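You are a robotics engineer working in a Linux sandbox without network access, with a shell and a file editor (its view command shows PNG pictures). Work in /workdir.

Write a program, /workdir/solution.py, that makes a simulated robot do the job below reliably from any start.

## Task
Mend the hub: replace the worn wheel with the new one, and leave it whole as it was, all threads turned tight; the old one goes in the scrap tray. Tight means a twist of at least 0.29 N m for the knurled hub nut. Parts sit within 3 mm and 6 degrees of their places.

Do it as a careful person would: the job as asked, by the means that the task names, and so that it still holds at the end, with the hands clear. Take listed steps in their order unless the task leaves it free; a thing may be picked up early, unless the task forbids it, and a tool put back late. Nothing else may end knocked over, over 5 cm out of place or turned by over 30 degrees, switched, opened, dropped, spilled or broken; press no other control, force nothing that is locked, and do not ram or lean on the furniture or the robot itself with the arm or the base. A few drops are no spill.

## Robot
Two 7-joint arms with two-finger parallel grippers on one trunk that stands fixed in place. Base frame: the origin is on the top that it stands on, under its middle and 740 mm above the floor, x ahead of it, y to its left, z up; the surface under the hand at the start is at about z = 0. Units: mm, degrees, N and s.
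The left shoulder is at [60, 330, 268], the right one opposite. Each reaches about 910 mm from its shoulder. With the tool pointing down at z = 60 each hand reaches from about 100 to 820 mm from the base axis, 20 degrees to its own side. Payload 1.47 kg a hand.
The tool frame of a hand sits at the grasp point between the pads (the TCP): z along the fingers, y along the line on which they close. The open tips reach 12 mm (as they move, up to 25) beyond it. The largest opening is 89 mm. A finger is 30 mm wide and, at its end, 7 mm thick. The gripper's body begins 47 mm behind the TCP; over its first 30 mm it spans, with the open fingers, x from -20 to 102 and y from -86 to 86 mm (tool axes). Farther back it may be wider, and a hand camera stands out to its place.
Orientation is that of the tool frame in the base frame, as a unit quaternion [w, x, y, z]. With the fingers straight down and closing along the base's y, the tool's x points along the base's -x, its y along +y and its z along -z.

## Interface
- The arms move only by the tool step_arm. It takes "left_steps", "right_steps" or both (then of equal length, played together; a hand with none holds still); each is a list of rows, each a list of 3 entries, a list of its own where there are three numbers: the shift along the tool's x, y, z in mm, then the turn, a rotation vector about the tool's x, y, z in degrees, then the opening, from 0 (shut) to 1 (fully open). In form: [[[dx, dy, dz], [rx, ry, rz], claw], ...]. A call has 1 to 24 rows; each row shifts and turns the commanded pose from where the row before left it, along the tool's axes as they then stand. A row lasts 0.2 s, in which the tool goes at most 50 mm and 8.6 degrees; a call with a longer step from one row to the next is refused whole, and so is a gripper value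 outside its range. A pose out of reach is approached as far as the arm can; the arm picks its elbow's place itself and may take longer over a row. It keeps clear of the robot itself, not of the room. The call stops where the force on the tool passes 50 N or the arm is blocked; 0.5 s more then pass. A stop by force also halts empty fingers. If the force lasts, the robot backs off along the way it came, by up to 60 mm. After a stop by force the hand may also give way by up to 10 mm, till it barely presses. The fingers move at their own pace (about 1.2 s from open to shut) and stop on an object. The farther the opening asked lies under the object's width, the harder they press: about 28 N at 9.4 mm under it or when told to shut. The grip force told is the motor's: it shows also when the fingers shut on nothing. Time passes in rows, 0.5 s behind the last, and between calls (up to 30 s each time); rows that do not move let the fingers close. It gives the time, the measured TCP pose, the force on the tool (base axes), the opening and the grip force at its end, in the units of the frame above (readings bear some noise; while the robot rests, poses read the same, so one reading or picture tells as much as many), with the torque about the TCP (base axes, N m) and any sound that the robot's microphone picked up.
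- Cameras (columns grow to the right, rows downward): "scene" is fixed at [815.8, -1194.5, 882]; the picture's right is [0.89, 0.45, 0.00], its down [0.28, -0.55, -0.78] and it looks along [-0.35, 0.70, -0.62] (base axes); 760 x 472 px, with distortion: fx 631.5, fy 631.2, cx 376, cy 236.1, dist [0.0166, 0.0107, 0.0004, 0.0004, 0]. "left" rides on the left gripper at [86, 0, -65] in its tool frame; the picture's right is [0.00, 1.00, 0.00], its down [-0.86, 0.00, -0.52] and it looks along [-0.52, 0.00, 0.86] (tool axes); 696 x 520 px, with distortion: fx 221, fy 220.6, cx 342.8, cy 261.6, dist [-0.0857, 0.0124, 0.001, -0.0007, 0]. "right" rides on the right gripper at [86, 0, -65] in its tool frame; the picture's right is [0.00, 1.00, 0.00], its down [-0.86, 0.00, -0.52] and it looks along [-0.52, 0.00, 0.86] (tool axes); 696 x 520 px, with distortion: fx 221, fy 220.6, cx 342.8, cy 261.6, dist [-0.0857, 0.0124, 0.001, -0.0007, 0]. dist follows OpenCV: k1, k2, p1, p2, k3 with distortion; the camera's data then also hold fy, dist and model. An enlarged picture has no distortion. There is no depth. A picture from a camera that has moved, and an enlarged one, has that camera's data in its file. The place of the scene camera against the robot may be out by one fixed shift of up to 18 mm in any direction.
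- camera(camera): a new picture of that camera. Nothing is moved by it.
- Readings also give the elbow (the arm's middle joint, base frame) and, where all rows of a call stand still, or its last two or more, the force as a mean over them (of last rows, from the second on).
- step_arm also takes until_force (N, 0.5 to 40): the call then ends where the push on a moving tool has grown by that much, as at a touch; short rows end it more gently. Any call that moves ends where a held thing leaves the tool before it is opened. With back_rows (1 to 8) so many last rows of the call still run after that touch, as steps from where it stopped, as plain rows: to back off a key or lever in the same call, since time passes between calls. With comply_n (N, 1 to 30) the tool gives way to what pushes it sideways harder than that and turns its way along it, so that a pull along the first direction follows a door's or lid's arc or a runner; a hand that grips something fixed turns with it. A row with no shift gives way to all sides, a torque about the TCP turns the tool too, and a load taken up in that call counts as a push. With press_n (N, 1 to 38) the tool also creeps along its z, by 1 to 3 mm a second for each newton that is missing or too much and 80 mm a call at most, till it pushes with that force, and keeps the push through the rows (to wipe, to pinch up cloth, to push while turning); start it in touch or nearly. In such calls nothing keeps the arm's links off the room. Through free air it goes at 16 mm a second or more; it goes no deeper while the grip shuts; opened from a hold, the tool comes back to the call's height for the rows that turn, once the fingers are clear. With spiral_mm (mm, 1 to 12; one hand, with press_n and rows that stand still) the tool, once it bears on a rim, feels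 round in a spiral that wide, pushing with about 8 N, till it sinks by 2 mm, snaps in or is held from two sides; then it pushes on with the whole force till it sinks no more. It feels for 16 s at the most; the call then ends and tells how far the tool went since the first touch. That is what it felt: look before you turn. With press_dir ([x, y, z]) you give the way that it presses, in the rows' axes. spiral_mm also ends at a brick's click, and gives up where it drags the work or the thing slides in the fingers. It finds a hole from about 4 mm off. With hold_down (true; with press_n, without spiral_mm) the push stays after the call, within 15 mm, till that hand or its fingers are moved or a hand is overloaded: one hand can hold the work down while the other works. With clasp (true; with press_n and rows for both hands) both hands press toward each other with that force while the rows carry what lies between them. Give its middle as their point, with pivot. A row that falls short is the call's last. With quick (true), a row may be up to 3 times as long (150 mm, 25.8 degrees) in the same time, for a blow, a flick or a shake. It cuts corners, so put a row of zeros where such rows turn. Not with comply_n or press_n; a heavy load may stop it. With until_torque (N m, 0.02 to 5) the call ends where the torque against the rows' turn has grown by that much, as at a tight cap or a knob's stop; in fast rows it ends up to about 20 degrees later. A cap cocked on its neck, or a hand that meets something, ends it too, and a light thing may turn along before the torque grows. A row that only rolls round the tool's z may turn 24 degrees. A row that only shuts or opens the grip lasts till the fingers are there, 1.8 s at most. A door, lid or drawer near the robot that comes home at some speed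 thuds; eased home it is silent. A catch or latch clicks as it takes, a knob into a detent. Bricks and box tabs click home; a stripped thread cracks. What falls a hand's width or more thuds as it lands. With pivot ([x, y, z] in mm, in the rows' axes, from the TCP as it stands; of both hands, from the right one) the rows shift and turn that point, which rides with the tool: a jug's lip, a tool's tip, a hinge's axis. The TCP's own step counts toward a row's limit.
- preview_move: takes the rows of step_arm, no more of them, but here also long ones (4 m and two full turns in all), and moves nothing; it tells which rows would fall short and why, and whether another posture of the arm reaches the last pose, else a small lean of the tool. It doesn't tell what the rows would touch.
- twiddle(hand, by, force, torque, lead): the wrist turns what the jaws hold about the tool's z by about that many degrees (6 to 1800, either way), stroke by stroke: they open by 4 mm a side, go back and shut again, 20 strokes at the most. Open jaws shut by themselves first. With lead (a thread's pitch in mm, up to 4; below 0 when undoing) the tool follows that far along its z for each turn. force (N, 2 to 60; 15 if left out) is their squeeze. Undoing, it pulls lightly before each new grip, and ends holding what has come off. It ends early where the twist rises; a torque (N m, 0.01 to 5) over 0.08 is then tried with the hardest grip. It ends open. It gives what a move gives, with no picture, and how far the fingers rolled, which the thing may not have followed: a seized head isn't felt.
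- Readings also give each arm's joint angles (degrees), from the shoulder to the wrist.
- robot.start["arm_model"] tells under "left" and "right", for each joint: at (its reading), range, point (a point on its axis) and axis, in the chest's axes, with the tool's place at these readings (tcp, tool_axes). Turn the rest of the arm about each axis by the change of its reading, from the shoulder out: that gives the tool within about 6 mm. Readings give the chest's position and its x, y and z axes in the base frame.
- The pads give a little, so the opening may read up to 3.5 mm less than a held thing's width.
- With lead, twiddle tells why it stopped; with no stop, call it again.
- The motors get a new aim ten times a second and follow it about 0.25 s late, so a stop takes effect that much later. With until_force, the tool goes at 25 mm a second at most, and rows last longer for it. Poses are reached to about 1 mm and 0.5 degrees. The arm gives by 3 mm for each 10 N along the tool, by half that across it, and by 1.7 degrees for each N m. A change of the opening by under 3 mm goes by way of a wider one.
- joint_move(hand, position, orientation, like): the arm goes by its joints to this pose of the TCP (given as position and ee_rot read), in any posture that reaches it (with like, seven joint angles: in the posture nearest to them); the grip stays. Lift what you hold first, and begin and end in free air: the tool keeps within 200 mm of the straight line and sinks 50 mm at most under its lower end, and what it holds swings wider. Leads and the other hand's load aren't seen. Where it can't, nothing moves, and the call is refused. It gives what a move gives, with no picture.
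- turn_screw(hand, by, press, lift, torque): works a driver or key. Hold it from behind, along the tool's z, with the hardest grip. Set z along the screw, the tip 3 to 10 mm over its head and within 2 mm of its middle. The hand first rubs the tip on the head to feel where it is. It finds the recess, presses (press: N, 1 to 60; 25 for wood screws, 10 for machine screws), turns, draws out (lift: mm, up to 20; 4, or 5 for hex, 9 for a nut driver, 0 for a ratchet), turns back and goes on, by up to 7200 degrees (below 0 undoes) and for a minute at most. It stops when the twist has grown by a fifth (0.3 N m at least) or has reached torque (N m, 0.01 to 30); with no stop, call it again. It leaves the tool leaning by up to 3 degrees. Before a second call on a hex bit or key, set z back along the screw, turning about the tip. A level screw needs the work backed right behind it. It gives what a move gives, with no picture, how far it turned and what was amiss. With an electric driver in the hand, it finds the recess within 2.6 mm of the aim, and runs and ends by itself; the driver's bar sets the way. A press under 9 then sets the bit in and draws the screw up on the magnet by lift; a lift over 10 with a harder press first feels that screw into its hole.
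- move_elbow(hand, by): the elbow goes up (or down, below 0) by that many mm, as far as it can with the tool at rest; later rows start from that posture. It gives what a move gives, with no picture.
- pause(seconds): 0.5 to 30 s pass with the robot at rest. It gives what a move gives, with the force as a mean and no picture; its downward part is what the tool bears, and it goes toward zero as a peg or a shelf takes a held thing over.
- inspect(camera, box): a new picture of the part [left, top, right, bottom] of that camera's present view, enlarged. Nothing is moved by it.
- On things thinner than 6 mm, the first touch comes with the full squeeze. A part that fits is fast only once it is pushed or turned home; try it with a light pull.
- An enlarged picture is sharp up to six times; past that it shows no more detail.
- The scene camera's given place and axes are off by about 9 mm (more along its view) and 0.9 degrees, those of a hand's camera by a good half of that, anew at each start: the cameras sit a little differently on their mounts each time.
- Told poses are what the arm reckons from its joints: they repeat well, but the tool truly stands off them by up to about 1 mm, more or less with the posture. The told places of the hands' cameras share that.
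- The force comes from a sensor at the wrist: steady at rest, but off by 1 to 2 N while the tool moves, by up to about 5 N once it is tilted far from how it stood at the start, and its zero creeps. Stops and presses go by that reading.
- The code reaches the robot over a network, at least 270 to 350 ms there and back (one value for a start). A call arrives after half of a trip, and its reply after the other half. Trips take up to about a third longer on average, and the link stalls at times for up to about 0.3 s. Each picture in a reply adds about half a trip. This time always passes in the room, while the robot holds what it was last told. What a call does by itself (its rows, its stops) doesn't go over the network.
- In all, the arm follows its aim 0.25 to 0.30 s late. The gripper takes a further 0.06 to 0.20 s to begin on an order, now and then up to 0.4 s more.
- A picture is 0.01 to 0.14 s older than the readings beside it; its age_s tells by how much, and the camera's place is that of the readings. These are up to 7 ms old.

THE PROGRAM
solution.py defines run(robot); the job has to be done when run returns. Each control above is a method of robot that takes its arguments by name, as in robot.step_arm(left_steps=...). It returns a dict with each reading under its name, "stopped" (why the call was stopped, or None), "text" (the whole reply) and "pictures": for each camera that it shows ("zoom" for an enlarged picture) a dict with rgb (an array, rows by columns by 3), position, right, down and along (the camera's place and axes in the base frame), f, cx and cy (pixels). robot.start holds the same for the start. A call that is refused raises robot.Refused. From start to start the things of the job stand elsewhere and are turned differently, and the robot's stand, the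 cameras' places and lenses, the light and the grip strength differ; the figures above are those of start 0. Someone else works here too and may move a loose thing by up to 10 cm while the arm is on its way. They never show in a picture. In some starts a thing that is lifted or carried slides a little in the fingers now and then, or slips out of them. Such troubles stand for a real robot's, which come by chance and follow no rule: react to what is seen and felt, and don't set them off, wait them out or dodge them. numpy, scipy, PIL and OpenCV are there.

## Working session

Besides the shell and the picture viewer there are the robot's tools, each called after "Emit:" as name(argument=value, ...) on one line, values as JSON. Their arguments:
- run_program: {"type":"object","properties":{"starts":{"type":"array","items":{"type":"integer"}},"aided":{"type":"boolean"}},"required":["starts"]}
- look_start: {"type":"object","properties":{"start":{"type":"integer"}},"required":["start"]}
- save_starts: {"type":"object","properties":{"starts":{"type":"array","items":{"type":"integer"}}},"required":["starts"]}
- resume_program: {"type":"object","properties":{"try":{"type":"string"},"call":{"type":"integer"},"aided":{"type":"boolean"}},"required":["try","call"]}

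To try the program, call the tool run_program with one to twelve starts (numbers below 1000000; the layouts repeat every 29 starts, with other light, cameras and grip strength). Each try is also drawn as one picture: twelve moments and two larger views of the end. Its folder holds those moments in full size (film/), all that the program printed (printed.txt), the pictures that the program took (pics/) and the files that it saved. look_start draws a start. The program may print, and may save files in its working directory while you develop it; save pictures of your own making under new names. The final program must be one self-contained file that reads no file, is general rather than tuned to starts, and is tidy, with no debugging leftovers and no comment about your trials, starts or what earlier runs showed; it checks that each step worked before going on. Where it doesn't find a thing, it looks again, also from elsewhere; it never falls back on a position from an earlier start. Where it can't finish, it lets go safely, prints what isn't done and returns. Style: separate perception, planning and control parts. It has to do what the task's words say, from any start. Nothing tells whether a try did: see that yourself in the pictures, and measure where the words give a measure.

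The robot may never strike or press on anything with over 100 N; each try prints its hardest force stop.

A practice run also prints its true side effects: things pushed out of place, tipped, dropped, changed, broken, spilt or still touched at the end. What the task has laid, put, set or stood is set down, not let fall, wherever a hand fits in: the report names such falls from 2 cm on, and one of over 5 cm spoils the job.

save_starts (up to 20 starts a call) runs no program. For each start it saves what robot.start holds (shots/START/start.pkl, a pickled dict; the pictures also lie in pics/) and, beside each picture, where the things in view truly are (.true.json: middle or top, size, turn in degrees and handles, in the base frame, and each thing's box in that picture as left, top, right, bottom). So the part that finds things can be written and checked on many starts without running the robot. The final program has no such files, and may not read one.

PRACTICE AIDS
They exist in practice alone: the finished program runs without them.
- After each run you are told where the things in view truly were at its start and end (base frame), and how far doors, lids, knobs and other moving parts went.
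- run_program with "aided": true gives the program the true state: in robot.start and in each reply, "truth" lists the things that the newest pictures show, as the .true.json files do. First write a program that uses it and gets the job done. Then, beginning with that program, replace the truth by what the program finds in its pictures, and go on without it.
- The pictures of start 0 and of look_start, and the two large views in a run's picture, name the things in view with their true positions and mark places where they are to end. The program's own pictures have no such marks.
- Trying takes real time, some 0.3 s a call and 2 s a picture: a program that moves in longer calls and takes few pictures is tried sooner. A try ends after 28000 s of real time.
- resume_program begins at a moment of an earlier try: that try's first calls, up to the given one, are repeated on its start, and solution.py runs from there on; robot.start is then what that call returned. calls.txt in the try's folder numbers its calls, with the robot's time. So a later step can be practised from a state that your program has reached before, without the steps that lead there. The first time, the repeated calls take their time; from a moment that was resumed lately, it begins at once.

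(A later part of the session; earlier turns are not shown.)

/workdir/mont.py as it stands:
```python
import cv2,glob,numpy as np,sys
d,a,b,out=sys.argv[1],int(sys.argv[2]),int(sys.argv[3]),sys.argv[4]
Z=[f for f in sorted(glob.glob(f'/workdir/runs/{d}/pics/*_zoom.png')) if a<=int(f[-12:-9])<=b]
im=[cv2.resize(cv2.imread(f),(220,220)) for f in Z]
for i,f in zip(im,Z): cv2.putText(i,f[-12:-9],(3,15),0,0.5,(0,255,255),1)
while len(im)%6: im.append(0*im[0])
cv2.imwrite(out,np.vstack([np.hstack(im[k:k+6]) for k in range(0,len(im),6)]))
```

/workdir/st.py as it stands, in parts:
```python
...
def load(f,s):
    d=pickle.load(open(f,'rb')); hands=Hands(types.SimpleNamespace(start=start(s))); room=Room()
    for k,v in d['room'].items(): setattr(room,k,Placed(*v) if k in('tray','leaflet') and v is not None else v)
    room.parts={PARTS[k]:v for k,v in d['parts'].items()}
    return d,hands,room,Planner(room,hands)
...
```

```bash
cd /workdir && python3 mont.py 065_start700708 120 350 m65.png && sed -n '128,150p;238,345p' runs/065_start700708/calls.txt | awk '{printf "%s:%s:%s  ", $1,$2,$4} END {print ""}'; for n in 242 245 249 254 264 276 279 285 288 293 296 302 309 311 314 319 322; do python3 -c "
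import json;d=json.load(open('runs/065_start700708/pics/${n}_zoom.json'));import numpy as np
p=np.array(d['position']);a=np.array(d['along']);print($n,np.round(p),np.round(p+a*(10-p[2])/a[2]))" 2>&1 | tail -1; done
```

```text
128:262.7:step_arm  129:264.6:step_arm  130:266.9:step_arm  131:269.6:step_arm  132:272.7:step_arm  133:275.0:step_arm  134:277.7:step_arm  135:280.4:step_arm  136:283.0:step_arm  137:284.8:step_arm  138:286.9:step_arm  139:290.4:step_arm  140:292.5:step_arm  141:294.6:step_arm  142:296.7:step_arm  143:298.8:step_arm  144:300.7:step_arm  145:302.6:step_arm  146:304.7:step_arm  147:306.8:step_arm  148:308.9:step_arm  149:311.0:step_arm  150:314.9:step_arm  238:516.1:step_arm  239:518.2:joint_move  240:518.6:inspect  241:520.4:step_arm  242:522.3:step_arm  243:522.6:inspect  244:528.7:step_arm  245:530.3:step_arm  246:531.4:step_arm  247:533.4:joint_move  248:533.7:inspect  249:535.5:step_arm  250:537.4:step_arm  251:537.8:inspect  252:545.1:step_arm  253:546.5:step_arm  254:547.6:step_arm  255:555.1:joint_move  256:555.4:inspect  257:563.2:joint_move  258:563.6:camera  259:567.7:joint_move  260:568.0:camera  261:576.5:joint_move  262:576.8:inspect  263:579.0:step_arm  264:579.3:inspect  265:589.3:joint_move  266:593.7:joint_move  267:594.1:inspect  268:599.8:joint_move  269:604.5:joint_move  270:609.0:joint_move  271:609.3:inspect  272:622.1:joint_move  273:624.3:joint_move  274:624.7:inspect  275:628.1:joint_move  276:628.5:camera  277:631.4:joint_move  278:631.7:camera  279:634.8:joint_move  280:635.1:camera  281:639.4:joint_move  282:639.7:camera  283:642.5:joint_move  284:642.9:camera  285:645.9:joint_move  286:646.2:camera  287:655.4:joint_move  288:660.0:joint_move  289:660.3:inspect  290:672.3:joint_move  291:676.7:joint_move  292:677.1:inspect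  293:679.3:step_arm  294:681.6:step_arm  295:682.0:inspect  296:684.4:step_arm  297:686.1:step_arm  298:688.8:step_arm  299:694.4:step_arm  300:694.7:inspect  301:697.0:step_arm  302:698.4:step_arm  303:704.0:step_arm  304:705.4:step_arm  305:707.3:step_arm  306:708.8:step_arm  307:710.3:step_arm  308:714.5:joint_move  309:714.9:inspect  310:721.0:joint_move  311:721.4:inspect  312:724.4:step_arm  313:724.7:inspect  314:727.0:step_arm  315:728.7:step_arm  316:731.4:step_arm  317:735.4:step_arm  318:735.8:inspect  319:738.2:step_arm  320:739.5:step_arm  321:743.7:step_arm  322:745.2:step_arm  323:746.5:step_arm  324:748.2:step_arm  325:748.8:inspect  326:749.5:inspect  327:750.4:inspect  328:752.4:step_arm  329:752.8:inspect  330:755.1:step_arm  331:756.8:step_arm  332:758.3:step_arm  333:759.8:step_arm  334:761.1:step_arm  335:762.8:step_arm  336:764.3:step_arm  337:764.7:inspect  338:765.5:inspect  339:769.0:joint_move  340:770.6:joint_move  341:771.0:inspect  342:773.2:step_arm  343:775.3:step_arm  344:775.6:inspect  345:778.3:step_arm  
242 [ 324. -239.  270.] [259. -96.  10.]
245 [ 222. -100.  237.] [  98. -157.   10.]
249 [223. -99. 109.] [ 169. -123.   10.]
254 [ 211. -190.  236.] [ 106. -103.   10.]
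264 [ 516. -297.  237.] [ 406. -380.   10.]
276 [ 490. -268.  237.] [ 460. -400.   10.]
279 [ 490. -259.  152.] [ 471. -342.   10.]
285 [ 430. -267.  236.] [ 495. -387.   10.]
288 [ 419. -265.  152.] [ 460. -340.   10.]
293 [ 380. -309.  237.] [ 508. -359.   10.]
296 [ 374. -310.  150.] [ 451. -347.   10.]
302 [ 370. -374.  236.] [ 500. -332.   10.]
309 [ 384. -380.  236.] [ 515. -341.   10.]
311 [ 389. -385.  237.] [ 521. -347.   10.]
314 [ 92. 139. 236.] [177.  33.  10.]
319 [ 363. -348.  236.] [ 491. -297.   10.]
322 [300.  62. 236.] [209. 164.  10.]
```

View /workdir/m65.png

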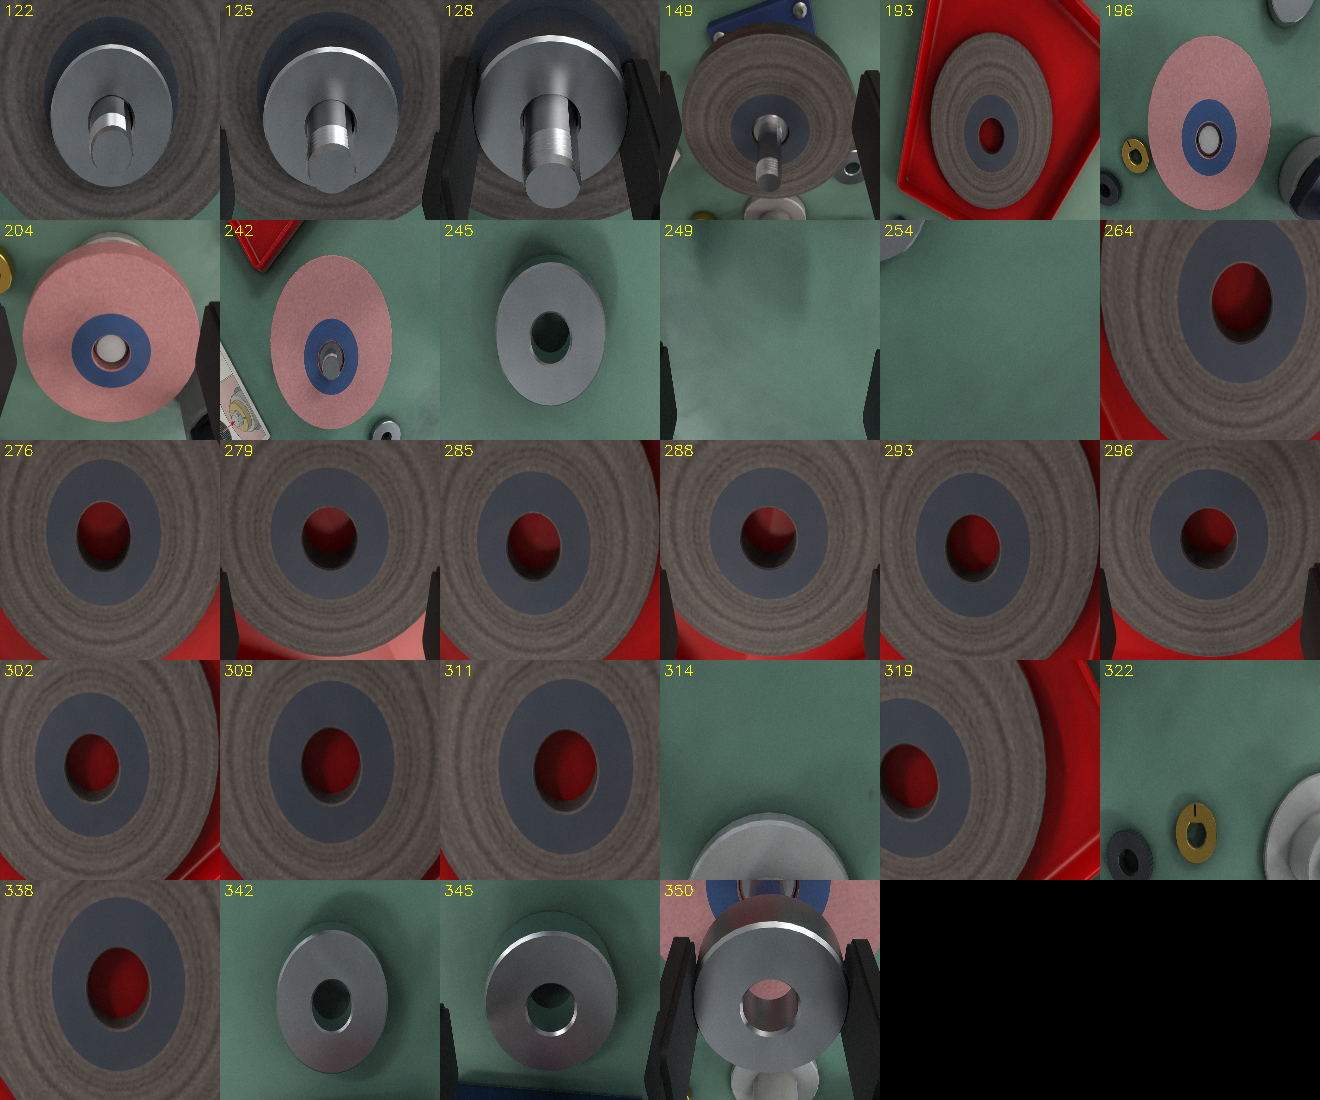

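```bash
cd /workdir && cat src/a_base.py | sed -n 1,140p; grep -n "^def \|^class \|    def " src/b_see.py src/b_see2.py src/b_see3.py src/d_room.py src/g_ctl.py src/h_job.py
```

```text
"""Change the wheel on the hub.

One hand undoes the nut and parks it, the keyed collar and the flange on the
bench. A wheel is wider than a gripper opens, so both hands clasp it by the
rim: the worn one goes to the scrap tray, the new one on to the hub. The small
parts go back in their order, and the nut is turned tight against the wrist's
sensor.

Sections: geometry, perception, planning, control, the job.
Units: mm, degrees, N and N m; everything is in the base frame unless noted.
"""
from collections import Counter
from contextlib import suppress
from dataclasses import dataclass
from functools import partial
from itertools import product

import cv2
import numpy as np
from scipy import ndimage
from scipy.optimize import least_squares, minimize
from scipy.spatial.transform import Rotation


# =============================================================================
# Geometry
# =============================================================================

@dataclass(frozen=True)
class Part:
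    """A ring-shaped part. seat is the height of its underside on the hub; rings
    are the circles that show on it, each a radius and a height."""
    name: str
    radius: float
    height: float
    seat: float
    rings: tuple


WHEEL_RINGS = ((74.75, 13), (34, 13), (17.25, 13))
NEW_WHEEL = Part("new wheel", 75.0, 13.0, 66.0, WHEEL_RINGS)
WORN_WHEEL = Part("worn wheel", 75.0, 13.0, 66.0, WHEEL_RINGS)
FLANGE = Part("outer flange", 29.0, 14.0, 79.0, ((28, 14), (29, 13), (11.2, 14)))
COLLAR = Part("keyed collar", 22.0, 10.0, 93.0, ((21.35, 10), (22.15, 9.2), (11.3, 10)))
NUT = Part("hub nut", 24.0, 19.0, 103.0, ((23.4, 19), (10.5, 19)))
NUT_UNDERSIDE = ((23.4, 14), (16.4, 19), (10.5, 19))    # its rings when its boss is uppermost
WHEELS, SMALL_PARTS = (NEW_WHEEL, WORN_WHEEL), (NUT, COLLAR, FLANGE)

SPINDLE_TOP = 113.0
REST_SEAT = 56.0            # underside of the new wheel on its rest
HUB_SHAPE = ((78, 14), (32, 66), (11, SPINDLE_TOP))     # radius and top of each step
REST_SHAPE = ((52, REST_SEAT), (16, 65))
TRAY_SIZE = (220.0, 210.0)
TRAY_RIM, TRAY_FLOOR = 26.0, 4.0
LEAFLET_SIZE = (420.0, 193.0, 265.0)
LEAFLET_LEAN = 135.0        # how far its top stands behind its foot
PITCH, THREAD_LENGTH = 1.5, 6.6
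FULL_OPENING, FINGER_WIDTH = 88.8, 30.0
CAMERA_ASIDE = 86.0         # of a hand's TCP
FULL_NOD = 23.0             # with which its camera just clears the bench
WHEEL_CARRIED_AT = SPINDLE_TOP + 13
OVER_ALL = 172.0            # a TCP this high passes over the hub
SIDES = ("left", "right")
WORKER, HELPER = SIDES      # the left hand has the most room at the hub
OTHER = {WORKER: HELPER, HELPER: WORKER}
UP = np.array([0.0, 0.0, 1.0])


@dataclass(frozen=True)
class Placed:
    """Where a thing stands and how it is turned."""
    place: np.ndarray
    angle: float

    def local(self, points):
        """The points' distances along the angle's bearing, across it and upward."""
        return np.moveaxis((points - self.place) @ turn(UP * self.angle), -1, 0)


class Trouble(Exception):
    """A step that did not work."""


class OutOfReach(Trouble):
    """A move in which an arm fell short."""


def vec(*values):
    return np.array(values, float)


def at_height(point, z):
    return vec(point[0], point[1], z)


def direction(angle):
    """Level unit vector(s) at this bearing."""
    angle = np.radians(angle)
    return np.stack([np.cos(angle), np.sin(angle), np.zeros_like(angle)], -1)


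def bearing(vector):
    return float(np.degrees(np.arctan2(vector[1], vector[0])))


def wrapped(angle):
    return (angle + 180.0) % 360.0 - 180.0


def level_distance(a, b):
    return np.hypot(a[..., 0] - b[..., 0], a[..., 1] - b[..., 1])


def tries_round(spacing, rings):
    """Level shifts to try in turn: none, then ever wider rings of them."""
    yield np.zeros(3)
    for ring in range(1, rings + 1):
        yield from ring * spacing * direction(np.arange(0, 360, 60 / ring))


def turn(rotation_vectors):
    return Rotation.from_rotvec(rotation_vectors, degrees=True).as_matrix()


def pose(point, heading, lean=0.0, nod=0.0):
    """A hand's pose: the TCP, the bearing of its x (the camera's side), how far
    it leans about that, and how far it nods with the camera downward."""
    return vec(*point[:3], heading, lean, nod)


def shifted(hand_pose, shift):
    return hand_pose + vec(*shift, 0, 0, 0)


def raised_to(hand_pose, z):
    return pose(at_height(hand_pose, z), *hand_pose[3:])


def divided(poses, stride, turning):
    """The poses after the first, with as many between them as the steps' sizes ask for."""
src/b_see.py:6:class Grid:
src/b_see.py:9:    def __init__(self, low, high, step):
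src/b_see.py:15:    def around(cls, centre, half, step):
src/b_see.py:18:    def points(self, z):
src/b_see.py:21:    def offsets(self, half):
src/b_see.py:26:    def peak(self, scores):
src/b_see.py:34:class View:
src/b_see.py:38:    def __init__(self, picture, balance, mount=np.zeros(6)):
src/b_see.py:45:    def rays(self, points):
src/b_see.py:50:    def project(self, points):
src/b_see.py:60:    def shows(self, points):
src/b_see.py:68:    def colours(self, points):
src/b_see.py:74:    def tones(self, points):
src/b_see.py:80:def white_balance(picture):
src/b_see.py:87:def shares(colours):
src/b_see.py:92:def is_green(colours, least=0.075):
src/b_see.py:99:def is_red(colours):
src/b_see.py:104:def is_yellow(colours):
src/b_see.py:109:def is_blue(colours):
src/b_see.py:114:def correlate(values, template):
src/b_see.py:119:def colour_map(views, test, z):
src/b_see.py:129:def bare_bench(views):
src/b_see.py:137:def best_match(evidence, inside, outside, half, angles):
src/b_see.py:151:def find_wall(bench):
src/b_see.py:164:def find_leaflet(bench, wall):
src/b_see.py:176:def find_tray(views):
src/b_see.py:180:    def beyond(along, across):
src/b_see.py:189:def ring_votes(view, rings, grid, z):
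src/b_see2.py:2:def edge_strengths(view, points, across):
src/b_see2.py:8:def ring_strengths(view, rings, centre, width, axes=np.eye(3)):
src/b_see2.py:15:def sharp_share(view, rings, centre, axes=np.eye(3)):
src/b_see2.py:20:def climb(merit, start, steps):
src/b_see2.py:26:def fit_tray(view, tray):
src/b_see2.py:32:    def sharpness(unknowns, width):
src/b_see2.py:44:def fit_rings(view, rings, guess, reach, depth=9):
src/b_see2.py:62:def fit_tilt(view, rings, centre, hinge, tilt=0.0):
src/b_see2.py:67:    def sharpness(unknowns, width):
src/b_see2.py:78:def fit_lean(view, rings, start):
src/b_see2.py:80:    def merit(fit):
src/b_see2.py:92:def has_colour_of(view, part, place):
src/b_see2.py:105:def find_part(view, part, guess, reach):
src/b_see2.py:127:def likely_places(views, part, grid, floors, count):
src/b_see2.py:146:def find_mark(view, place):
src/b_see2.py:160:def lone_things(views, grid, z):
src/b_see2.py:169:def find_standing(view, part, guess):
src/b_see2.py:182:def fit_mount(views, sightings, z):
src/b_see2.py:184:    def misfit(unknowns):
src/b_see3.py:2:class Camera:
src/b_see3.py:5:    def __init__(self, robot, side, hands):
src/b_see3.py:12:    def view(self, picture):
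src/b_see3.py:15:    def picture(self):
src/b_see3.py:18:    def whole(self):
src/b_see3.py:21:    def close_up(self, centre, radius):
src/d_room.py:2:def gap_to_post(points, centre, radius, top):
src/d_room.py:7:def gap_to_mast(points):
src/d_room.py:13:class Room:
src/d_room.py:16:    def __init__(self):
src/d_room.py:21:    def forget_work(self):
src/d_room.py:25:    def gaps(self, points, without=()):
src/d_room.py:48:    def gap_round(self, part, places, without):
src/d_room.py:53:    def seat_of(self, part):
src/d_room.py:56:    def is_seated(self, part):
src/d_room.py:60:    def lies_right(self, part):
src/d_room.py:63:    def stack_at(self, place):
src/d_room.py:67:    def is_taken(self, part, place):
src/d_room.py:72:    def way_out(self, part, place):
src/d_room.py:81:    def floors(self, part, grid):
src/d_room.py:93:    def free_places(self, radius, spacing):
src/g_ctl.py:7:class Hands:
src/g_ctl.py:12:    def __init__(self, robot):
src/g_ctl.py:21:    def position(self, side):
src/g_ctl.py:24:    def axes(self, side):
src/g_ctl.py:27:    def pose(self, side):
src/g_ctl.py:34:    def joints(self, side):
src/g_ctl.py:37:    def width(self, side):
src/g_ctl.py:40:    def force(self, side):
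src/g_ctl.py:43:    def twist(self, side):
src/g_ctl.py:47:    def note(self, reply):
src/g_ctl.py:54:    def start_afresh(self, side):
src/g_ctl.py:58:    def rows(self, side, path):
src/g_ctl.py:68:    def play(self, paths, **options):
src/g_ctl.py:94:    def move(self, side, *poses, stride=30.0, turning=8.0, settle=0, **options):
src/g_ctl.py:99:    def continued(self, pairs):
src/g_ctl.py:105:    def both_can_reach(self, pairs):
src/g_ctl.py:112:    def move_both(self, *pairs, stride=20.0, settle=0, **options):
src/g_ctl.py:118:    def swing(self, side, joints):
src/g_ctl.py:131:    def open_to(self, side, opening):
src/g_ctl.py:136:class Hold:
src/g_ctl.py:144:    def __init__(self, hands, way, station):
src/g_ctl.py:150:    def go(self, *stations, stride=2.5, **options):
src/g_ctl.py:161:    def way_to(self, place):
src/g_ctl.py:166:    def forces(self):
src/g_ctl.py:170:    def push(self):
src/g_ctl.py:174:    def weight(self):
src/g_ctl.py:178:    def errors(self):
src/g_ctl.py:182:    def has_wheel(self, least_push=5.0):
src/g_ctl.py:185:    def steady(self, by_feel=(False, False, False)):
src/g_ctl.py:199:    def take(self, station):
src/g_ctl.py:217:    def lift(self):
src/g_ctl.py:225:    def carry(self, goal):
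src/g_ctl.py:231:    def sink(self, goal):
src/g_ctl.py:242:    def set_down(self, goal, play):
src/g_ctl.py:252:    def transfer(self, start, goal, play):
src/g_ctl.py:265:    def put_back(self, start):
src/g_ctl.py:276:    def find_station(self):
src/g_ctl.py:283:    def release(self):
src/h_job.py:7:class Job:
src/h_job.py:14:    def __init__(self, robot):
src/h_job.py:31:    def travel(self, side, target=None, joints=None):
src/h_job.py:44:    def stand_by(self, side, waiting=None):
src/h_job.py:49:    def make_room_for(self, side, place):
src/h_job.py:53:    def easy_heading(self, side, place):
src/h_job.py:56:    def tilted_grips(self, part, place):
src/h_job.py:63:    def look_round(self):
src/h_job.py:71:    def map_room(self):
src/h_job.py:83:    def survey(self):
src/h_job.py:100:    def set_hub(self, place):
src/h_job.py:105:    def calibrate(self, side):
src/h_job.py:125:    def sight(self, side, part, guess, reach=15):
src/h_job.py:131:    def check_still_there(self, side, part):
src/h_job.py:136:    def look_at(self, part, guess):
src/h_job.py:153:    def look_at_standing(self, part, guess):
src/h_job.py:164:    def wider_views(self, side, place):
src/h_job.py:175:    def search(self, part):
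src/h_job.py:190:    def locate(self, part):
src/h_job.py:198:    def locate_tray(self):
src/h_job.py:218:    def grip(self, part, squeeze=20.0):
src/h_job.py:223:    def check_grip(self, part):
src/h_job.py:228:    def release(self):
src/h_job.py:232:    def rise(self, side):
src/h_job.py:241:    def lower(self, side, target, force=4.0):
src/h_job.py:250:    def hover(self, side, part, height, heading=None, **options):
src/h_job.py:266:    def close_on(self, part, target, by_faces=False):
src/h_job.py:272:    def rearrange(self, part):
src/h_job.py:303:    def take_hold(self, part):
src/h_job.py:315:    def offset_in_hand(self, part):
src/h_job.py:321:    def learn_seat(self, part):
src/h_job.py:327:    def lift(self, part):
src/h_job.py:338:    def pick_up(self, part):
src/h_job.py:350:    def park(self, part, z=None, ahead=0.0, **options):
src/h_job.py:364:    def take_off(self, part):
src/h_job.py:368:    def aim_at_spindle(self, part):
src/h_job.py:395:    def slide_on(self, part, seated):
src/h_job.py:413:    def put_on(self, part):
src/h_job.py:430:    def check_seated(self, part):
src/h_job.py:435:    def seated_collar_mark(self):
src/h_job.py:441:    def note_flat(self):
src/h_job.py:444:    def square_collar(self):
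src/h_job.py:458:    def roll_to(self, heading, on_thread=False, turning=23.5, **options):
src/h_job.py:465:    def regrip_nut(self, heading, squeeze=20.0):
src/h_job.py:470:    def nut_is_caught(self):
src/h_job.py:480:    def unscrew(self):
src/h_job.py:489:    def screw_on(self):
src/h_job.py:499:    def tighten(self, heading):
src/h_job.py:514:    def join_hands(self, clasp, end):
src/h_job.py:525:    def part_hands(self):
src/h_job.py:532:    def carry_wheel(self, wheel, play):
src/h_job.py:558:    def wheel_is_scrapped(self):
src/h_job.py:562:    def scrap_wheel(self):
src/h_job.py:570:    def fit_wheel(self):
src/h_job.py:577:    def let_go(self):
src/h_job.py:596:    def attempt(self, step):
src/h_job.py:607:    def steps(self):
src/h_job.py:621:def run(robot):
```

```bash
cd /workdir && cat src/b_see2.py src/b_see3.py
```

```text
def edge_strengths(view, points, across):
    """From 0 to 1, how sharply the colour changes across each of the points."""
    change = np.linalg.norm(view.tones(points + across) - view.tones(points - across), axis=-1)
    return view.shows(points) * change / (change + 0.2)


def ring_strengths(view, rings, centre, width, axes=np.eye(3)):
    outward = direction(np.arange(0, 360, 3.0)) @ axes.T
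    rings = np.array(rings)[:, None, :]
    points = centre + rings[..., :1] * outward + rings[..., 1:] * axes[:, 2]
    return edge_strengths(view, points, width * outward)


def sharp_share(view, rings, centre, axes=np.eye(3)):
    strengths = ring_strengths(view, rings, centre, 0.8, axes)
    return float(np.mean(strengths > 0.4) / max(np.mean(strengths > 0), 0.4))


def climb(merit, start, steps):
    """The unknowns near the start at which the merit peaks; steps are the first ones tried."""
    return minimize(lambda unknowns: -merit(unknowns), start, method="Nelder-Mead",
                    options={"initial_simplex": np.vstack([start, start + steps]), "xatol": 0.02}).x


def fit_tray(view, tray):
    """The tray more exactly, by the outline of its rim as it is seen from above."""
    outward = direction(np.arange(0, 360, 90.0))[:, None]
    outline = outward + np.linspace(-0.9, 0.9, 40)[:, None] * np.cross(UP, outward)
    outline = outline * vec(*TRAY_SIZE, 0) / 2 + TRAY_RIM * UP

    def sharpness(unknowns, width):
        axes = turn(UP * unknowns[2])
        points = at_height(unknowns, 0.0) + outline @ axes.T
        inner, outer = (view.tones(points + way * width * outward @ axes.T) for way in (-1, 1))
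        return np.mean(view.shows(points) * np.tanh((inner - outer) @ vec(1, -1, 0) / 2))

    unknowns = at_height(tray.place, tray.angle)
    for width in (6.0, 3.0, 1.5):
        unknowns = climb(partial(sharpness, width=width), unknowns, width * np.diag([1, 1, 0.5]))
    return Placed(at_height(unknowns, 0.0), unknowns[2])


def fit_rings(view, rings, guess, reach, depth=9):
    """The centre, within reach and depth of the guess, about which the view best
    shows the rings (radius and height), and how much of the first one is sharp."""
    radius, top = rings[0]
    grid = Grid.around(guess, reach + radius + 5, 0.7)
    near = np.linalg.norm(grid.xy - guess[:2], axis=-1) <= reach
    radii = [r for r, height in rings if abs(height - top) <= 1]
    peaks = {z: grid.peak(near * ring_votes(view, radii, grid, z + top))
             for z in guess[2] + np.arange(-depth, depth + 1, 3)}
    z = max(peaks, key=lambda z: peaks[z][1])
    centre = at_height(peaks[z][0], z)
    sight = (centre - view.position) / np.linalg.norm(centre - view.position)
    for width in (1.0, 0.5, 0.25):
        centre = climb(lambda at: ring_strengths(view, rings, at, width).mean(), centre,
                       width * np.array([[1, 0, 0], [0, 1, 0], 3 * sight]))
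    return centre, sharp_share(view, rings[:1], centre)


def fit_tilt(view, rings, centre, hinge, tilt=0.0):
    """How far rings near this centre are tipped about the hinge's direction, and their centre."""
    top = rings[0][1]
    about_top = [(radius, height - top) for radius, height in rings]

    def sharpness(unknowns, width):
        axes = turn(3 * unknowns[3] * hinge)
        return ring_strengths(view, about_top, unknowns[:3], width, axes).mean()

    unknowns = np.r_[centre + top * UP, tilt / 3]
    for width in (2.0, 1.0, 0.4):
        unknowns = climb(partial(sharpness, width=width), unknowns, width * np.eye(4))
    tilt = 3 * unknowns[3]
    return tilt, unknowns[:3] - top * turn(tilt * hinge)[:, 2]


def fit_lean(view, rings, start):
    """For rings near the start that may lean any way: their centre and axes."""
    def merit(fit):
        centre, axes = fit
        return ring_strengths(view, rings, centre, 0.4, axes).mean() - np.arccos(axes[2, 2]) / 14

    fits = [(start, np.eye(3))]
    for hinge, tilt in product(direction(np.arange(0, 360, 30)), (18, 36)):
        tilt, centre = fit_tilt(view, rings, start, hinge, tilt)
        if 9 < abs(tilt) < 50:
            fits.append((centre, turn(tilt * hinge)))
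    return max(fits, key=merit)


def has_colour_of(view, part, place):
    """Whether the top face there is pink for the new wheel, brass for the collar, else drab."""
    radii = part.radius * np.array([0.65, 0.75, 0.85])[:, None, None]
    points = place + part.height * UP + radii * direction(np.arange(0, 360, 10))
    shown = view.shows(points)
    if not shown.any():
        return False
    colours = np.median(view.colours(points)[shown], axis=0)[None]
    tints = {NEW_WHEEL: is_red(colours)[0], COLLAR: is_yellow(colours)[0]}
    drab = not any([*tints.values(), is_green(colours, 0.15)[0], is_blue(colours)[0]])
    return tints.get(part, drab)


def find_part(view, part, guess, reach):
    """Where the part lies or leans near the guess, and the way that its top faces.
    Only the nut can lie face down: the others are alike on both sides."""
    (place, share), facing = fit_rings(view, part.rings, guess, reach), UP
    if part is NUT:
        fit = fit_rings(view, NUT_UNDERSIDE, guess, reach)
        boss, plain = ring_strengths(view, (NUT_UNDERSIDE[1], (13.5, 19)), fit[0], 0.4).mean(1)
        if boss - plain > 0.2:
            (place, share), facing = fit, -UP
    for start in (place, guess + part.radius / 2 * UP):
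        if part in SMALL_PARTS and share < 0.75 and has_colour_of(view, part, start):
            centre, axes = fit_lean(view, part.rings, start)
            leaning_share = sharp_share(view, part.rings, centre, axes)
            if axes[2, 2] < 1 and leaning_share > 0.75:
                place, share, facing = centre, leaning_share, axes[:, 2]
    lowest = place[2] - part.radius * np.hypot(*facing[:2])
    if (share < (0.35 if part in WHEELS else 0.55) or abs(lowest - guess[2]) > 9
            or not has_colour_of(view, part, place)):
        raise Trouble(f"the {part.name} isn't seen where it should be")
    return place, facing


def likely_places(views, part, grid, floors, count):
    """Places where the views seem to show the part, the likeliest first.
    Each floor is a height, and the places of the grid at which it can lie that high."""
    places = []
    radii = [radius for radius, _ in part.rings[:2]]
    for z, possible in floors:
        top = z + part.height
        shown = np.sum([view.shows(grid.points(top)) for view in views], 0)
        votes = possible * sum(ring_votes(view, radii, grid, top) for view in views) / (shown + 1)
        for _ in range(2 * count):
            place, score = grid.peak(votes)
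            votes[level_distance(grid.xy, place) < part.radius] = -1
            place = at_height(place, z)
            fitting = [has_colour_of(view, part, place) for view in views if view.shows(place)]
            if score > 0.1 and 2 * sum(fitting) >= len(fitting):
                places.append((score, place))
    return [place for _, place in sorted(places, key=lambda found: -found[0])[:count]]


def find_mark(view, place):
    """The bearing of the dark line that shows where the collar's flat is."""
    angles = np.arange(0, 360, 0.5)
    points = place + COLLAR.height * UP + np.arange(14, 19.5)[:, None, None] * direction(angles)
    redness = view.colours(points)[..., 0].mean(0)
    dark = 1 - redness / ndimage.median_filter(redness, 81, mode="wrap")
    darkest = np.argmax(ndimage.uniform_filter1d(dark, 15, mode="wrap"))
    if dark[darkest] < 0.25:
        raise Trouble("the collar's mark isn't to be seen")
    off = wrapped(angles - angles[darkest])
    weights = (abs(off) < 10) * np.clip(dark / dark[darkest] - 0.3, 0, 0.4)
    return float(angles[darkest] + np.average(off, weights=weights))


def lone_things(views, grid, z):
    """The cells, at this height, of each small thing that has bare bench all round it."""
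    points = grid.points(z)
    solid = sum(view.shows(points) * (1 - 3 * is_green(view.colours(points))) for view in views) > 0
    patches, count = ndimage.label(ndimage.binary_opening(solid, iterations=round(2 / grid.step)))
    areas = np.bincount(patches.ravel()) * grid.step ** 2
    return [grid.xy[patches == i] for i in range(1, count + 1) if 250 < areas[i] < 4500]


def find_standing(view, part, guess):
    """A part that stands on its rim, by its outline from straight above: its place,
    and the way that its top faces, which for the nut is away from its boss."""
    for cells in lone_things([view], Grid.around(guess, 60, 0.5), part.radius):
        middle = cells.mean(0)
        axes = np.linalg.svd(cells - middle, full_matrices=False)[2]
        along, across = axes @ (cells - middle).T
        if 1.4 < np.ptp(along) / part.radius < 2.25 and -3 < np.ptp(across) - part.height < 9:
            boss = across[abs(along) < 0.55 * part.radius].mean()
            return at_height(middle, 0.0), at_height(axes[1], 0.0) * (-1 if boss > 0 else 1)
    raise Trouble(f"the {part.name} doesn't stand there")


def fit_mount(views, sightings, z):
    """A camera's mount and a fixed thing's place, from where it seemed to be in several views."""
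    def misfit(unknowns):
        mount, place = unknowns[:6], at_height(unknowns[6:], z)
        errors = [mount / [5, 5, 5, 0.6, 0.6, 0.6]]
        for view, sighting in zip(views, sightings):
            seen = view.axes @ (sighting - view.position)
            error = turn(mount[3:]) @ seen + mount[:3] - view.axes @ (place - view.position)
            in_depth = seen * (error @ seen) / (seen @ seen)
            errors.append((error - in_depth) / 0.3 + in_depth / 1.0)
        return np.concatenate(errors)

    fit = least_squares(misfit, np.r_[np.zeros(6), np.mean(sightings, 0)[:2]])
    return fit.x[:6], at_height(fit.x[6:], z), float(np.abs(fit.fun[6:]).max())


class Camera:
    """A hand's camera, with what has been learnt about its colours and its mount."""

    def __init__(self, robot, side, hands):
        self.robot, self.side, self.hands = robot, side, hands
        self.first = robot.start["pictures"][side]
        self.first_pose = hands.position(side), hands.axes(side)
        self.balance = white_balance(self.first)
        self.mount = np.zeros(6)

    def view(self, picture):
        return View(picture, self.balance, self.mount)

    def picture(self):
        return self.robot.camera(camera=self.side)["pictures"][self.side]

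    def whole(self):
        return self.view(self.picture())

    def close_up(self, centre, radius):
        """An enlarged view of a level disc."""
        position, axes = self.first_pose
        change = self.hands.axes(self.side) @ axes.T
        now = {name: change @ self.first[name] for name in ("right", "down", "along")}
        off_tcp = change @ (self.first["position"] - position)
        now["position"] = self.hands.position(self.side) + off_tcp
        outline = centre + radius * direction(np.arange(0, 360, 15))
        u, v = self.view(self.first | now).project(outline)
        height, width = self.first["rgb"].shape[:2]
        box = np.clip([u.min(), v.min(), u.max(), v.max()], [0, 0, 20, 20],
                      [width - 20, height - 20, width, height])
        reply = self.robot.inspect(camera=self.side, box=box.astype(int).tolist())
        return self.view(reply["pictures"]["zoom"])
```

```bash
cd /workdir && cat src/d_room.py; sed -n 1,365p src/h_job.py
```

```text
def gap_to_post(points, centre, radius, top):
    aside = np.hypot(points[..., 0] - centre[0], points[..., 1] - centre[1]) - radius
    return np.hypot(np.maximum(aside, 0), np.maximum(points[..., 2] - top, 0))


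def gap_to_mast(points):
    """The robot's own mast: a round foot, and a pole that leans back from it."""
    pole = np.hypot(0.97 * (points[..., 0] - 18 + 0.257 * points[..., 2]), points[..., 1]) - 24
    return np.minimum(pole, gap_to_post(points, (0, 0), 48, 48))


class Room:
    """What stands round the robot, as it was last seen."""

    def __init__(self):
        self.bench = self.wall = self.leaflet = self.tray = self.hub = self.rest = None
        self.parts = {}     # the point on which each part stands, under its middle
        self.facing = dict.fromkeys(WHEELS + SMALL_PARTS, UP)   # the way that each one's top faces

    def forget_work(self):
        self.hub = self.rest = None
        self.parts.clear()

    def gaps(self, points, without=()):
        """The distance from each point to the nearest thing, some parts or "tray" left out."""
        gaps = [gap_to_mast(points)]
        gaps += [gap_to_post(points, place, part.radius, place[2] + part.height)
                 for part, place in self.parts.items() if part not in without]
        if self.hub is not None:
            gaps += [gap_to_post(points, self.hub, *size) for size in HUB_SHAPE]
        if self.rest is not None:
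            gaps += [gap_to_post(points, self.rest, *size) for size in REST_SHAPE]
        if self.wall is not None:
            gaps.append(self.wall[1] - 15 - points @ self.wall[0])
        if self.leaflet is not None:
            width, depth, height = LEAFLET_SIZE
            back, side, z = self.leaflet.local(points)
            face = (z * LEAFLET_LEAN - back * height) / np.hypot(LEAFLET_LEAN, height)
            off = np.maximum.reduce([face, back - depth, z - height, 0 * z])
            gaps.append(np.hypot(np.maximum(abs(side) - width / 2 - 8, 0), off) - 5)
        if self.tray is not None and "tray" not in without:
            along, across, z = self.tray.local(points)
            rim = np.maximum(abs(along) - TRAY_SIZE[0] / 2, abs(across) - TRAY_SIZE[1] / 2)
            gaps.append(np.hypot(rim + 2, np.maximum(z - TRAY_RIM, 0)) - 2)
        return np.minimum.reduce(gaps)

    def gap_round(self, part, places, without):
        """The least gap between the things and the part's underside at these places."""
        radii = part.radius * np.array([0.3, 0.65, 1.0])[:, None, None, None]
        return self.gaps(places[:, None] + radii * direction(np.arange(0, 360, 20)), without).min()

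    def seat_of(self, part):
        return at_height(self.hub, part.seat)

    def is_seated(self, part):
        return (np.linalg.norm(self.parts[part] - self.seat_of(part)) < 3
                and self.lies_right(part))

    def lies_right(self, part):
        return self.facing[part][2] > 0.99

    def stack_at(self, place):
        """The parts that lie over or under the place."""
        return [part for part, at in self.parts.items() if level_distance(at, place) < part.radius]

    def is_taken(self, part, place):
        """Whether another small part was left loose at this place."""
        return any(other in SMALL_PARTS and other is not part and not self.is_seated(other)
                   for other in self.stack_at(place))

    def way_out(self, part, place):
        """The shift, aside and up, that brings a part out from under a wheel; else none."""
        for wheel in WHEELS:
            above = self.parts[wheel]
            overlap = wheel.radius + part.radius + 4 - level_distance(place, above)
            if overlap > 1 and above[2] > place[2] + 50:
                return overlap * direction(bearing(place - above)) + 30 * UP
        return np.zeros(3)

    def floors(self, part, grid):
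        """The heights at which the part may have come to lie, each with its places on the grid:
        the bench and the tray, the tops of the wheels and of loose parts, and the spindle."""
        tops = [(place + other.height * UP, other.radius + 5) for other, place in self.parts.items()
                if other is not part and (other in WHEELS or not self.is_seated(other))]
        tops += [(self.seat_of(part), 12), (at_height(self.hub, SPINDLE_TOP - 3), 12)]
        if part is NEW_WHEEL:
            tops.append((self.rest, 150))
        bench = (self.gaps(grid.points(0.0), (*self.parts, "tray")) > 5) & (grid.xy[..., 0] > 0)
        return [(0.0, bench),
                *((middle[2], level_distance(grid.xy, middle) < radius) for middle, radius in tops)]

    def free_places(self, radius, spacing):
        """Places on the bench with bare top for this far round them."""
        bare = ndimage.distance_transform_edt(self.bench > 0) * WORK_AREA.step
        skip = round(spacing / WORK_AREA.step)
        places = WORK_AREA.points(0.0)[::skip, ::skip][bare[::skip, ::skip] > radius]
        return places[self.gaps(places) > radius]



# =============================================================================
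# The job
# =============================================================================

class Job:
    """The steps of the wheel change. Each begins by looking, so each can be tried again."""

    LOOKOUTS = {"left": vec(270, -20, 430), "right": vec(330, -400, 430)}
    ATTEMPTS = 8
    TWIST_AIM, TWIST_ENOUGH = 0.47, 0.38    # both leave a margin over the 0.29 asked for

    def __init__(self, robot):
        self.hands, self.room = Hands(robot), Room()
        self.planner = Planner(self.room, self.hands)
        self.cameras = {side: Camera(robot, side, self.hands) for side in SIDES}
        self.overview = []          # the pictures of the last look round, each with its side
        self.sighting_error = {}    # of each small part when it is seen in the fingers
        self.flat = None            # the bearing of the spindle's flat
        self.headings = {}          # of the hand as it parked each small part
        self.transfers = Counter()  # how often each wheel has been taken up
        self.holder = WORKER        # the hand that last took hold of a small part
        self.span = None            # that part's width between the fingers
        self.carried = None         # that part, once it has been lifted
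        self.nut_twist = 0.0        # what the nut withstood when it was last tightened
        self.failures = 0           # of the present step

    # ---- getting about ------------------------------------------------------

    def travel(self, side, target=None, joints=None):
        """Bring an empty hand to a pose or a posture: straight if near, else by the joints."""
        self.hands.start_afresh(side)
        if joints is None:
            gap = np.abs(self.hands.pose(side) - target)
            if gap[:3].max() < 60 and gap[3:].max() < 20:
                if gap.max() > 1:
                    self.hands.move(side, target, settle=1)
                return
            joints = self.hands.arms[side].upright(target[None])[0][0]
        for posture in self.planner.route(side, joints):
            self.hands.swing(side, posture)

    def stand_by(self, side, waiting=None):
        waiting = self.planner.WAITING[side] if waiting is None else waiting
        if np.abs(self.hands.pose(side) - waiting).max() > 10:
            self.travel(side, waiting)

    def make_room_for(self, side, place):
        """Take the other arm out of the way of this hand's work at the place."""
        self.stand_by(OTHER[side], self.planner.waiting_pose(OTHER[side], place))

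    def easy_heading(self, side, place):
        return bearing(place - self.hands.arms[side].shoulder)

    def tilted_grips(self, part, place):
        """Both hands' grips on the part; after repeated failures the lesser one has a turn."""
        grips = self.planner.tilted_grips(part, place)
        return grips[::-1] if self.failures // 2 % 2 else grips

    # ---- looking ------------------------------------------------------------

    def look_round(self):
        """See the bench from both hands, and bring the room up to date."""
        self.overview.clear()
        for side, heading in product(SIDES, (-170, -90, 0)):
            self.travel(side, pose(self.LOOKOUTS[side], heading))
            self.overview.append((side, self.cameras[side].picture()))
        return self.map_room()

    def map_room(self):
        """Find what stands round the work, in the last look round; the views of that."""
        views = [self.cameras[side].view(picture) for side, picture in self.overview]
        room = self.room
        room.bench = bare_bench(views)
        room.wall = find_wall(room.bench)
        room.leaflet = find_leaflet(room.bench, room.wall)
        room.tray = find_tray(views)
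        if room.tray is None:
            raise Trouble("the scrap tray isn't to be seen")
        return views

    def survey(self):
        if self.room.bench is None:
            for side in SIDES:
                self.hands.move(side, raised_to(self.hands.aims[side], self.LOOKOUTS[side][2]))
        views = self.look_round()
        self.room.forget_work()
        found, possible = {}, self.planner.both_reach(WORK_AREA.points(0.0))
        for wheel, z in ((WORN_WHEEL, WORN_WHEEL.seat), (NEW_WHEEL, REST_SEAT)):
            found[wheel] = likely_places(views, wheel, WORK_AREA, [(z, possible)], 3)
            if not found[wheel]:
                raise Trouble(f"the {wheel.name} isn't to be seen")
        self.room.rest = self.room.parts[NEW_WHEEL] = found[NEW_WHEEL][0]
        self.set_hub(found[WORN_WHEEL][self.failures // 2 % len(found[WORN_WHEEL])])
        for side in (HELPER, WORKER):
            self.calibrate(side)
        self.map_room()

    def set_hub(self, place):
        self.room.hub = at_height(place, 0.0)
        for part in (WORN_WHEEL, *SMALL_PARTS):
            self.room.parts[part] = self.room.seat_of(part)

    def calibrate(self, side):
        """Learn the camera's mount and the hub's place by seeing its wheel from four sides."""
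        camera, seat = self.cameras[side], self.room.seat_of(WORN_WHEEL)
        camera.mount = np.zeros(6)
        views, sightings = [], []
        self.make_room_for(side, seat)
        for angle, z, aside in ((135, 200, 30), (45, 310, 60), (-45, 200, 60), (-135, 310, 30)):
            self.travel(side, self.planner.best_pose(
                side, at_height(seat, z), self.easy_heading(side, seat) + angle, aside))
            views.append(camera.close_up(seat, WORN_WHEEL.radius + 25))
            sighting, share = fit_rings(views[-1], WHEEL_RINGS[:1], seat, 32, depth=24)
            if share < 0.5:
                raise Trouble("the hub isn't where it seemed to be")
            sightings.append(sighting)
        mount, hub, misfit = fit_mount(views, sightings, WORN_WHEEL.seat)
        if misfit > 3:
            raise Trouble("the views of the hub don't agree")
        camera.mount = mount
        self.set_hub(hub)

    def sight(self, side, part, guess, reach=15):
        """Where the hand's camera now sees the part, near the guess; and the view."""
        view = self.cameras[side].close_up(guess + part.height * UP, part.radius + reach)
        place, self.room.facing[part] = find_part(view, part, guess, reach)
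        return place, view

    def check_still_there(self, side, part):
        place, _ = self.sight(side, part, self.room.parts[part])
        if level_distance(place, self.room.parts[part]) > 6:
            raise Trouble(f"the {part.name} has been moved")

    def look_at(self, part, guess):
        """Go over the guess and sight the part there. A camera tells distance
        least well, so the guess's height is kept if the part seems to lie at it."""
        side, wheel = self.planner.hand_for(part, guess), part in WHEELS
        above = at_height(guess, max(OVER_ALL, guess[2] + (140 if wheel else 70)))
        heading = self.headings.pop(part, self.easy_heading(side, guess) + 40 * self.failures)
        if (out := self.room.way_out(part, guess)).any():
            heading = bearing(out)
        self.make_room_for(side, guess)
        aside = 45 if wheel else -50 * self.planner.is_cramped(part, guess)
        self.travel(side, self.planner.best_pose(side, above, heading, aside))
        place, view = self.sight(side, part, guess)
        if -4.5 < place[2] - guess[2] < 2.5:
            ray = place + part.height * UP - view.position
            place = place + ray * (guess[2] - place[2]) / ray[2]
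        return place

    def look_at_standing(self, part, guess):
        """Bring a camera straight over the guess, and see the part stand there on its rim."""
        side = self.tilted_grips(part, guess)[0][0]
        self.make_room_for(side, guess)
        self.travel(side, self.planner.best_pose(
            side, at_height(guess, OVER_ALL), self.easy_heading(side, guess), CAMERA_ASIDE))
        view = self.cameras[side].close_up(guess + part.radius * UP, 60)
        place, facing = find_standing(view, part, guess)
        self.room.facing[part] = -facing if facing @ self.room.facing[part] < 0 else facing
        return place

    def wider_views(self, side, place):
        """Sets of views to search in: from well above the place, then of the whole bench."""
        views = []
        for angle in (-60, 60):
            with suppress(Trouble):
                self.travel(side, self.planner.best_pose(
                    side, at_height(place, 250), self.easy_heading(side, place) + angle, 70))
            views.append(self.cameras[side].whole())
        yield views
        yield self.look_round()

    def search(self, part):
        """How and where to look for the part: where it was last, then wherever
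        it seems to be, and of those places last the ones that other parts had."""
        room, last = self.room, self.room.parts[part]
        yield self.look_at if room.facing[part][2] else self.look_at_standing, last
        grid = Grid.around(last, 450, 2)
        for views in self.wider_views(self.planner.hand_for(part, last), last):
            guesses = likely_places(views, part, grid, room.floors(part, grid), 7)
            for guess in sorted(guesses, key=partial(room.is_taken, part)):
                yield self.look_at, guess
            for cells in lone_things(views, grid, part.radius) if part in SMALL_PARTS else ():
                guess = at_height(cells.mean(0), 0.0)
                if guess[0] > 0 and room.gaps(guess, (part,)) > 5:
                    yield self.look_at_standing, guess

    def locate(self, part):
        """Find the part, and leave a hand above it."""
        for look, guess in self.search(part):
            with suppress(Trouble):
                self.room.parts[part] = look(part, guess)
                return self.room.parts[part]
        raise Trouble(f"the {part.name} isn't to be found")

    def locate_tray(self):
        """Go over the tray, following it if it has been moved, and see exactly how it stands."""
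        side = HELPER
        self.stand_by(WORKER)
        for _ in range(3):
            last = self.room.tray.place
            self.travel(side, self.planner.best_pose(
                side, at_height(last, 290), self.easy_heading(side, last), 40))
            view = self.cameras[side].whole()
            tray = find_tray([view])
            if tray is None:
                self.look_round()
                continue
            self.room.tray = fit_tray(view, tray)
            if level_distance(tray.place, last) < 25:
                return
        raise Trouble("the scrap tray isn't to be found")

    # ---- the small parts ----------------------------------------------------

    def grip(self, part, squeeze=20.0):
        """Shut the fingers to this much under the part's span, and make sure of it."""
        self.hands.open_to(self.holder, self.span - squeeze)
        self.check_grip(part)

    def check_grip(self, part):
        if not -4.5 < self.hands.width(self.holder) - self.span < 2.5:
            self.carried = None
            raise Trouble(f"the {part.name} isn't in the fingers")

    def release(self):
        self.hands.open_to(self.holder, self.span + 14)
        self.carried = None

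    def rise(self, side):
        """Lift an empty hand straight up, clear of everything, and open it."""
        self.hands.start_afresh(side)
        here = self.hands.aims[side]
        if here[2] < OVER_ALL - 2:
            self.hands.move(side, raised_to(here, OVER_ALL))
        if self.hands.claws[side] < 1:
            self.hands.open_to(side, FULL_OPENING)

    def lower(self, side, target, force=4.0):
        """Go down to the pose, slowly at the last; how far above it a touch ended that."""
        near = shifted(target, 8 * UP)
        touched = self.hands.aims[side][2] > near[2] + 3 and self.hands.move(
            side, near, stride=5, until_force=10)
        if not touched:
            self.hands.move(side, target, stride=1.5, until_force=force)
        return self.hands.position(side)[2] - target[2]

    def hover(self, side, part, height, heading=None, **options):
        """Bring the hand just over the part; its pose for a grip at this height over the bench
        or whatever else the part lies on."""
        room, self.holder = self.room, side
        place = room.seat_of(part) if room.is_seated(part) else room.parts[part]
        out = room.way_out(part, place)
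        self.make_room_for(side, place)
        target = self.planner.best_pose(
            side, place + height * UP, self.hands.pose(side)[3] if heading is None else heading,
            out=out, without=room.stack_at(place), **options)
        near = shifted(target, out if out.any() else (part.height + 8) * UP)
        self.travel(side, raised_to(near, OVER_ALL))
        self.hands.claws[side] = (2 * part.radius + 18) / FULL_OPENING
        self.hands.move(side, near, stride=25, settle=1)
        return target

    def close_on(self, part, target, by_faces=False):
        if self.hands.move(self.holder, target, stride=4, until_force=8):
            raise Trouble(f"the fingers met something at the {part.name}")
        self.span = part.height if by_faces else 2 * part.radius
        self.grip(part)

    def rearrange(self, part):
        """With a tilted hand, take up a part that has tumbled or is hard to get at, and leave
        it in the open. Where the grip allows, a nod gives a tumbled part a quarter turn on
        the way: from its face on to its rim, or from its rim on to its underside."""
        facing = self.room.facing[part]
        heading = bearing(facing) if facing[:2].any() else None
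        for side, nod, aside in self.tilted_grips(part, self.room.parts[part]):
            height = grip_height(part, nod) if facing[2] else part.radius + 13
            with suppress(Trouble):
                target = self.hover(side, part, height, heading,
                                    nod=nod, aside=aside, square=not facing[2])
                break
            self.rise(side)
        else:
            raise Trouble(f"neither hand gets at the {part.name}")
        in_hand, may_turn = facing @ tool_axes(target), nod == FULL_NOD and not aside
        self.close_on(part, target, by_faces=not facing[2] and abs(in_hand[1]) > 0.5)
        self.lift(part)
        if facing[2] > 0:
            down = self.park(part, height, nod=min(-np.degrees(np.arcsin(in_hand[0])), nod))
        elif may_turn and facing[2] < 0:
            down = self.park(part, part.radius + 2, nod=nod - 86, regrip=(0, FULL_NOD),
                             ahead=height - part.height / 2)
        elif may_turn and in_hand[0] > 0.5:
            down = self.park(part, 30, nod=-35)
        else:
            down = self.park(part, height, nod=nod, regrip=(bearing(facing) - target[3], FULL_NOD))
        facing = tool_axes(down) @ in_hand
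        upward = round(facing[2])
        self.room.facing[part] = upward * UP if upward else direction(bearing(facing))

    def take_hold(self, part):
        """Find a small part, lay it right if need be, and grip it round its rim."""
        for _ in range(5):
            place = self.locate(part)
            if self.room.lies_right(part) and not self.planner.is_cramped(part, place):
                target = self.hover(self.planner.hand_for(part, place), part, grip_height(part))
                self.check_still_there(self.holder, part)
                self.close_on(part, target)
                return
            self.rearrange(part)
        raise Trouble(f"the {part.name} won't lie right")

    def offset_in_hand(self, part):
        """Where the held part's underside is seen to be in the tool frame, and the view."""
        side = self.holder
        place, view = self.sight(side, part, self.hands.position(side) - grip_height(part) * UP, 10)
        return (place - self.hands.position(side)) @ self.hands.axes(side), place, view

    def learn_seat(self, part):
        """With the part gripped on the spindle, note how it looks from the hand."""
        side = self.holder
        true_offset = (self.room.seat_of(part) - self.hands.position(side)) @ self.hands.axes(side)
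        self.sighting_error[part] = self.offset_in_hand(part)[0] - true_offset

    def lift(self, part):
        side, self.carried = self.holder, part
        if (out := self.room.way_out(part, self.room.parts[part])).any():
            self.room.parts[part] = self.room.parts[part] + at_height(out, 0.0)
            self.hands.move(side, shifted(self.hands.aims[side], out), stride=5)
        here = self.hands.aims[side]
        z = SPINDLE_TOP + grip_height(part) + 14 if self.room.lies_right(part) else OVER_ALL
        clear = raised_to(here, z)
        self.hands.move(side, clear, stride=5 if level_distance(here, self.room.hub) < 15 else 15)
        self.check_grip(part)

    def pick_up(self, part):
        self.take_hold(part)
        if part not in self.sighting_error:
            self.learn_seat(part)
        heading = self.hands.aims[self.holder][3]
        on_thread = part is NUT and level_distance(self.room.parts[NUT], self.room.hub) < 5
        if on_thread:
            self.unscrew()
        self.lift(part)
        if on_thread:
            self.roll_to(heading)

    def park(self, part, z=None, ahead=0.0, **options):
        """Set the held part down on a free piece of the bench; the hand's pose as it did."""
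        side = self.holder
        *way, down = self.planner.parking_way(side, part, z or grip_height(part), ahead, **options)
        self.hands.move(side, *way, shifted(down, 18 * UP), stride=25)
        self.room.parts[part] = at_height(down, 0.0) + ahead * direction(down[3])
        self.headings[part] = down[3]
        self.check_grip(part)
        if self.lower(side, shifted(down, -2 * UP)) > 15:
            raise Trouble(f"something lies where the {part.name} was to go")
        self.release()
        self.rise(side)
        return down

    def take_off(self, part):
        self.pick_up(part)
```

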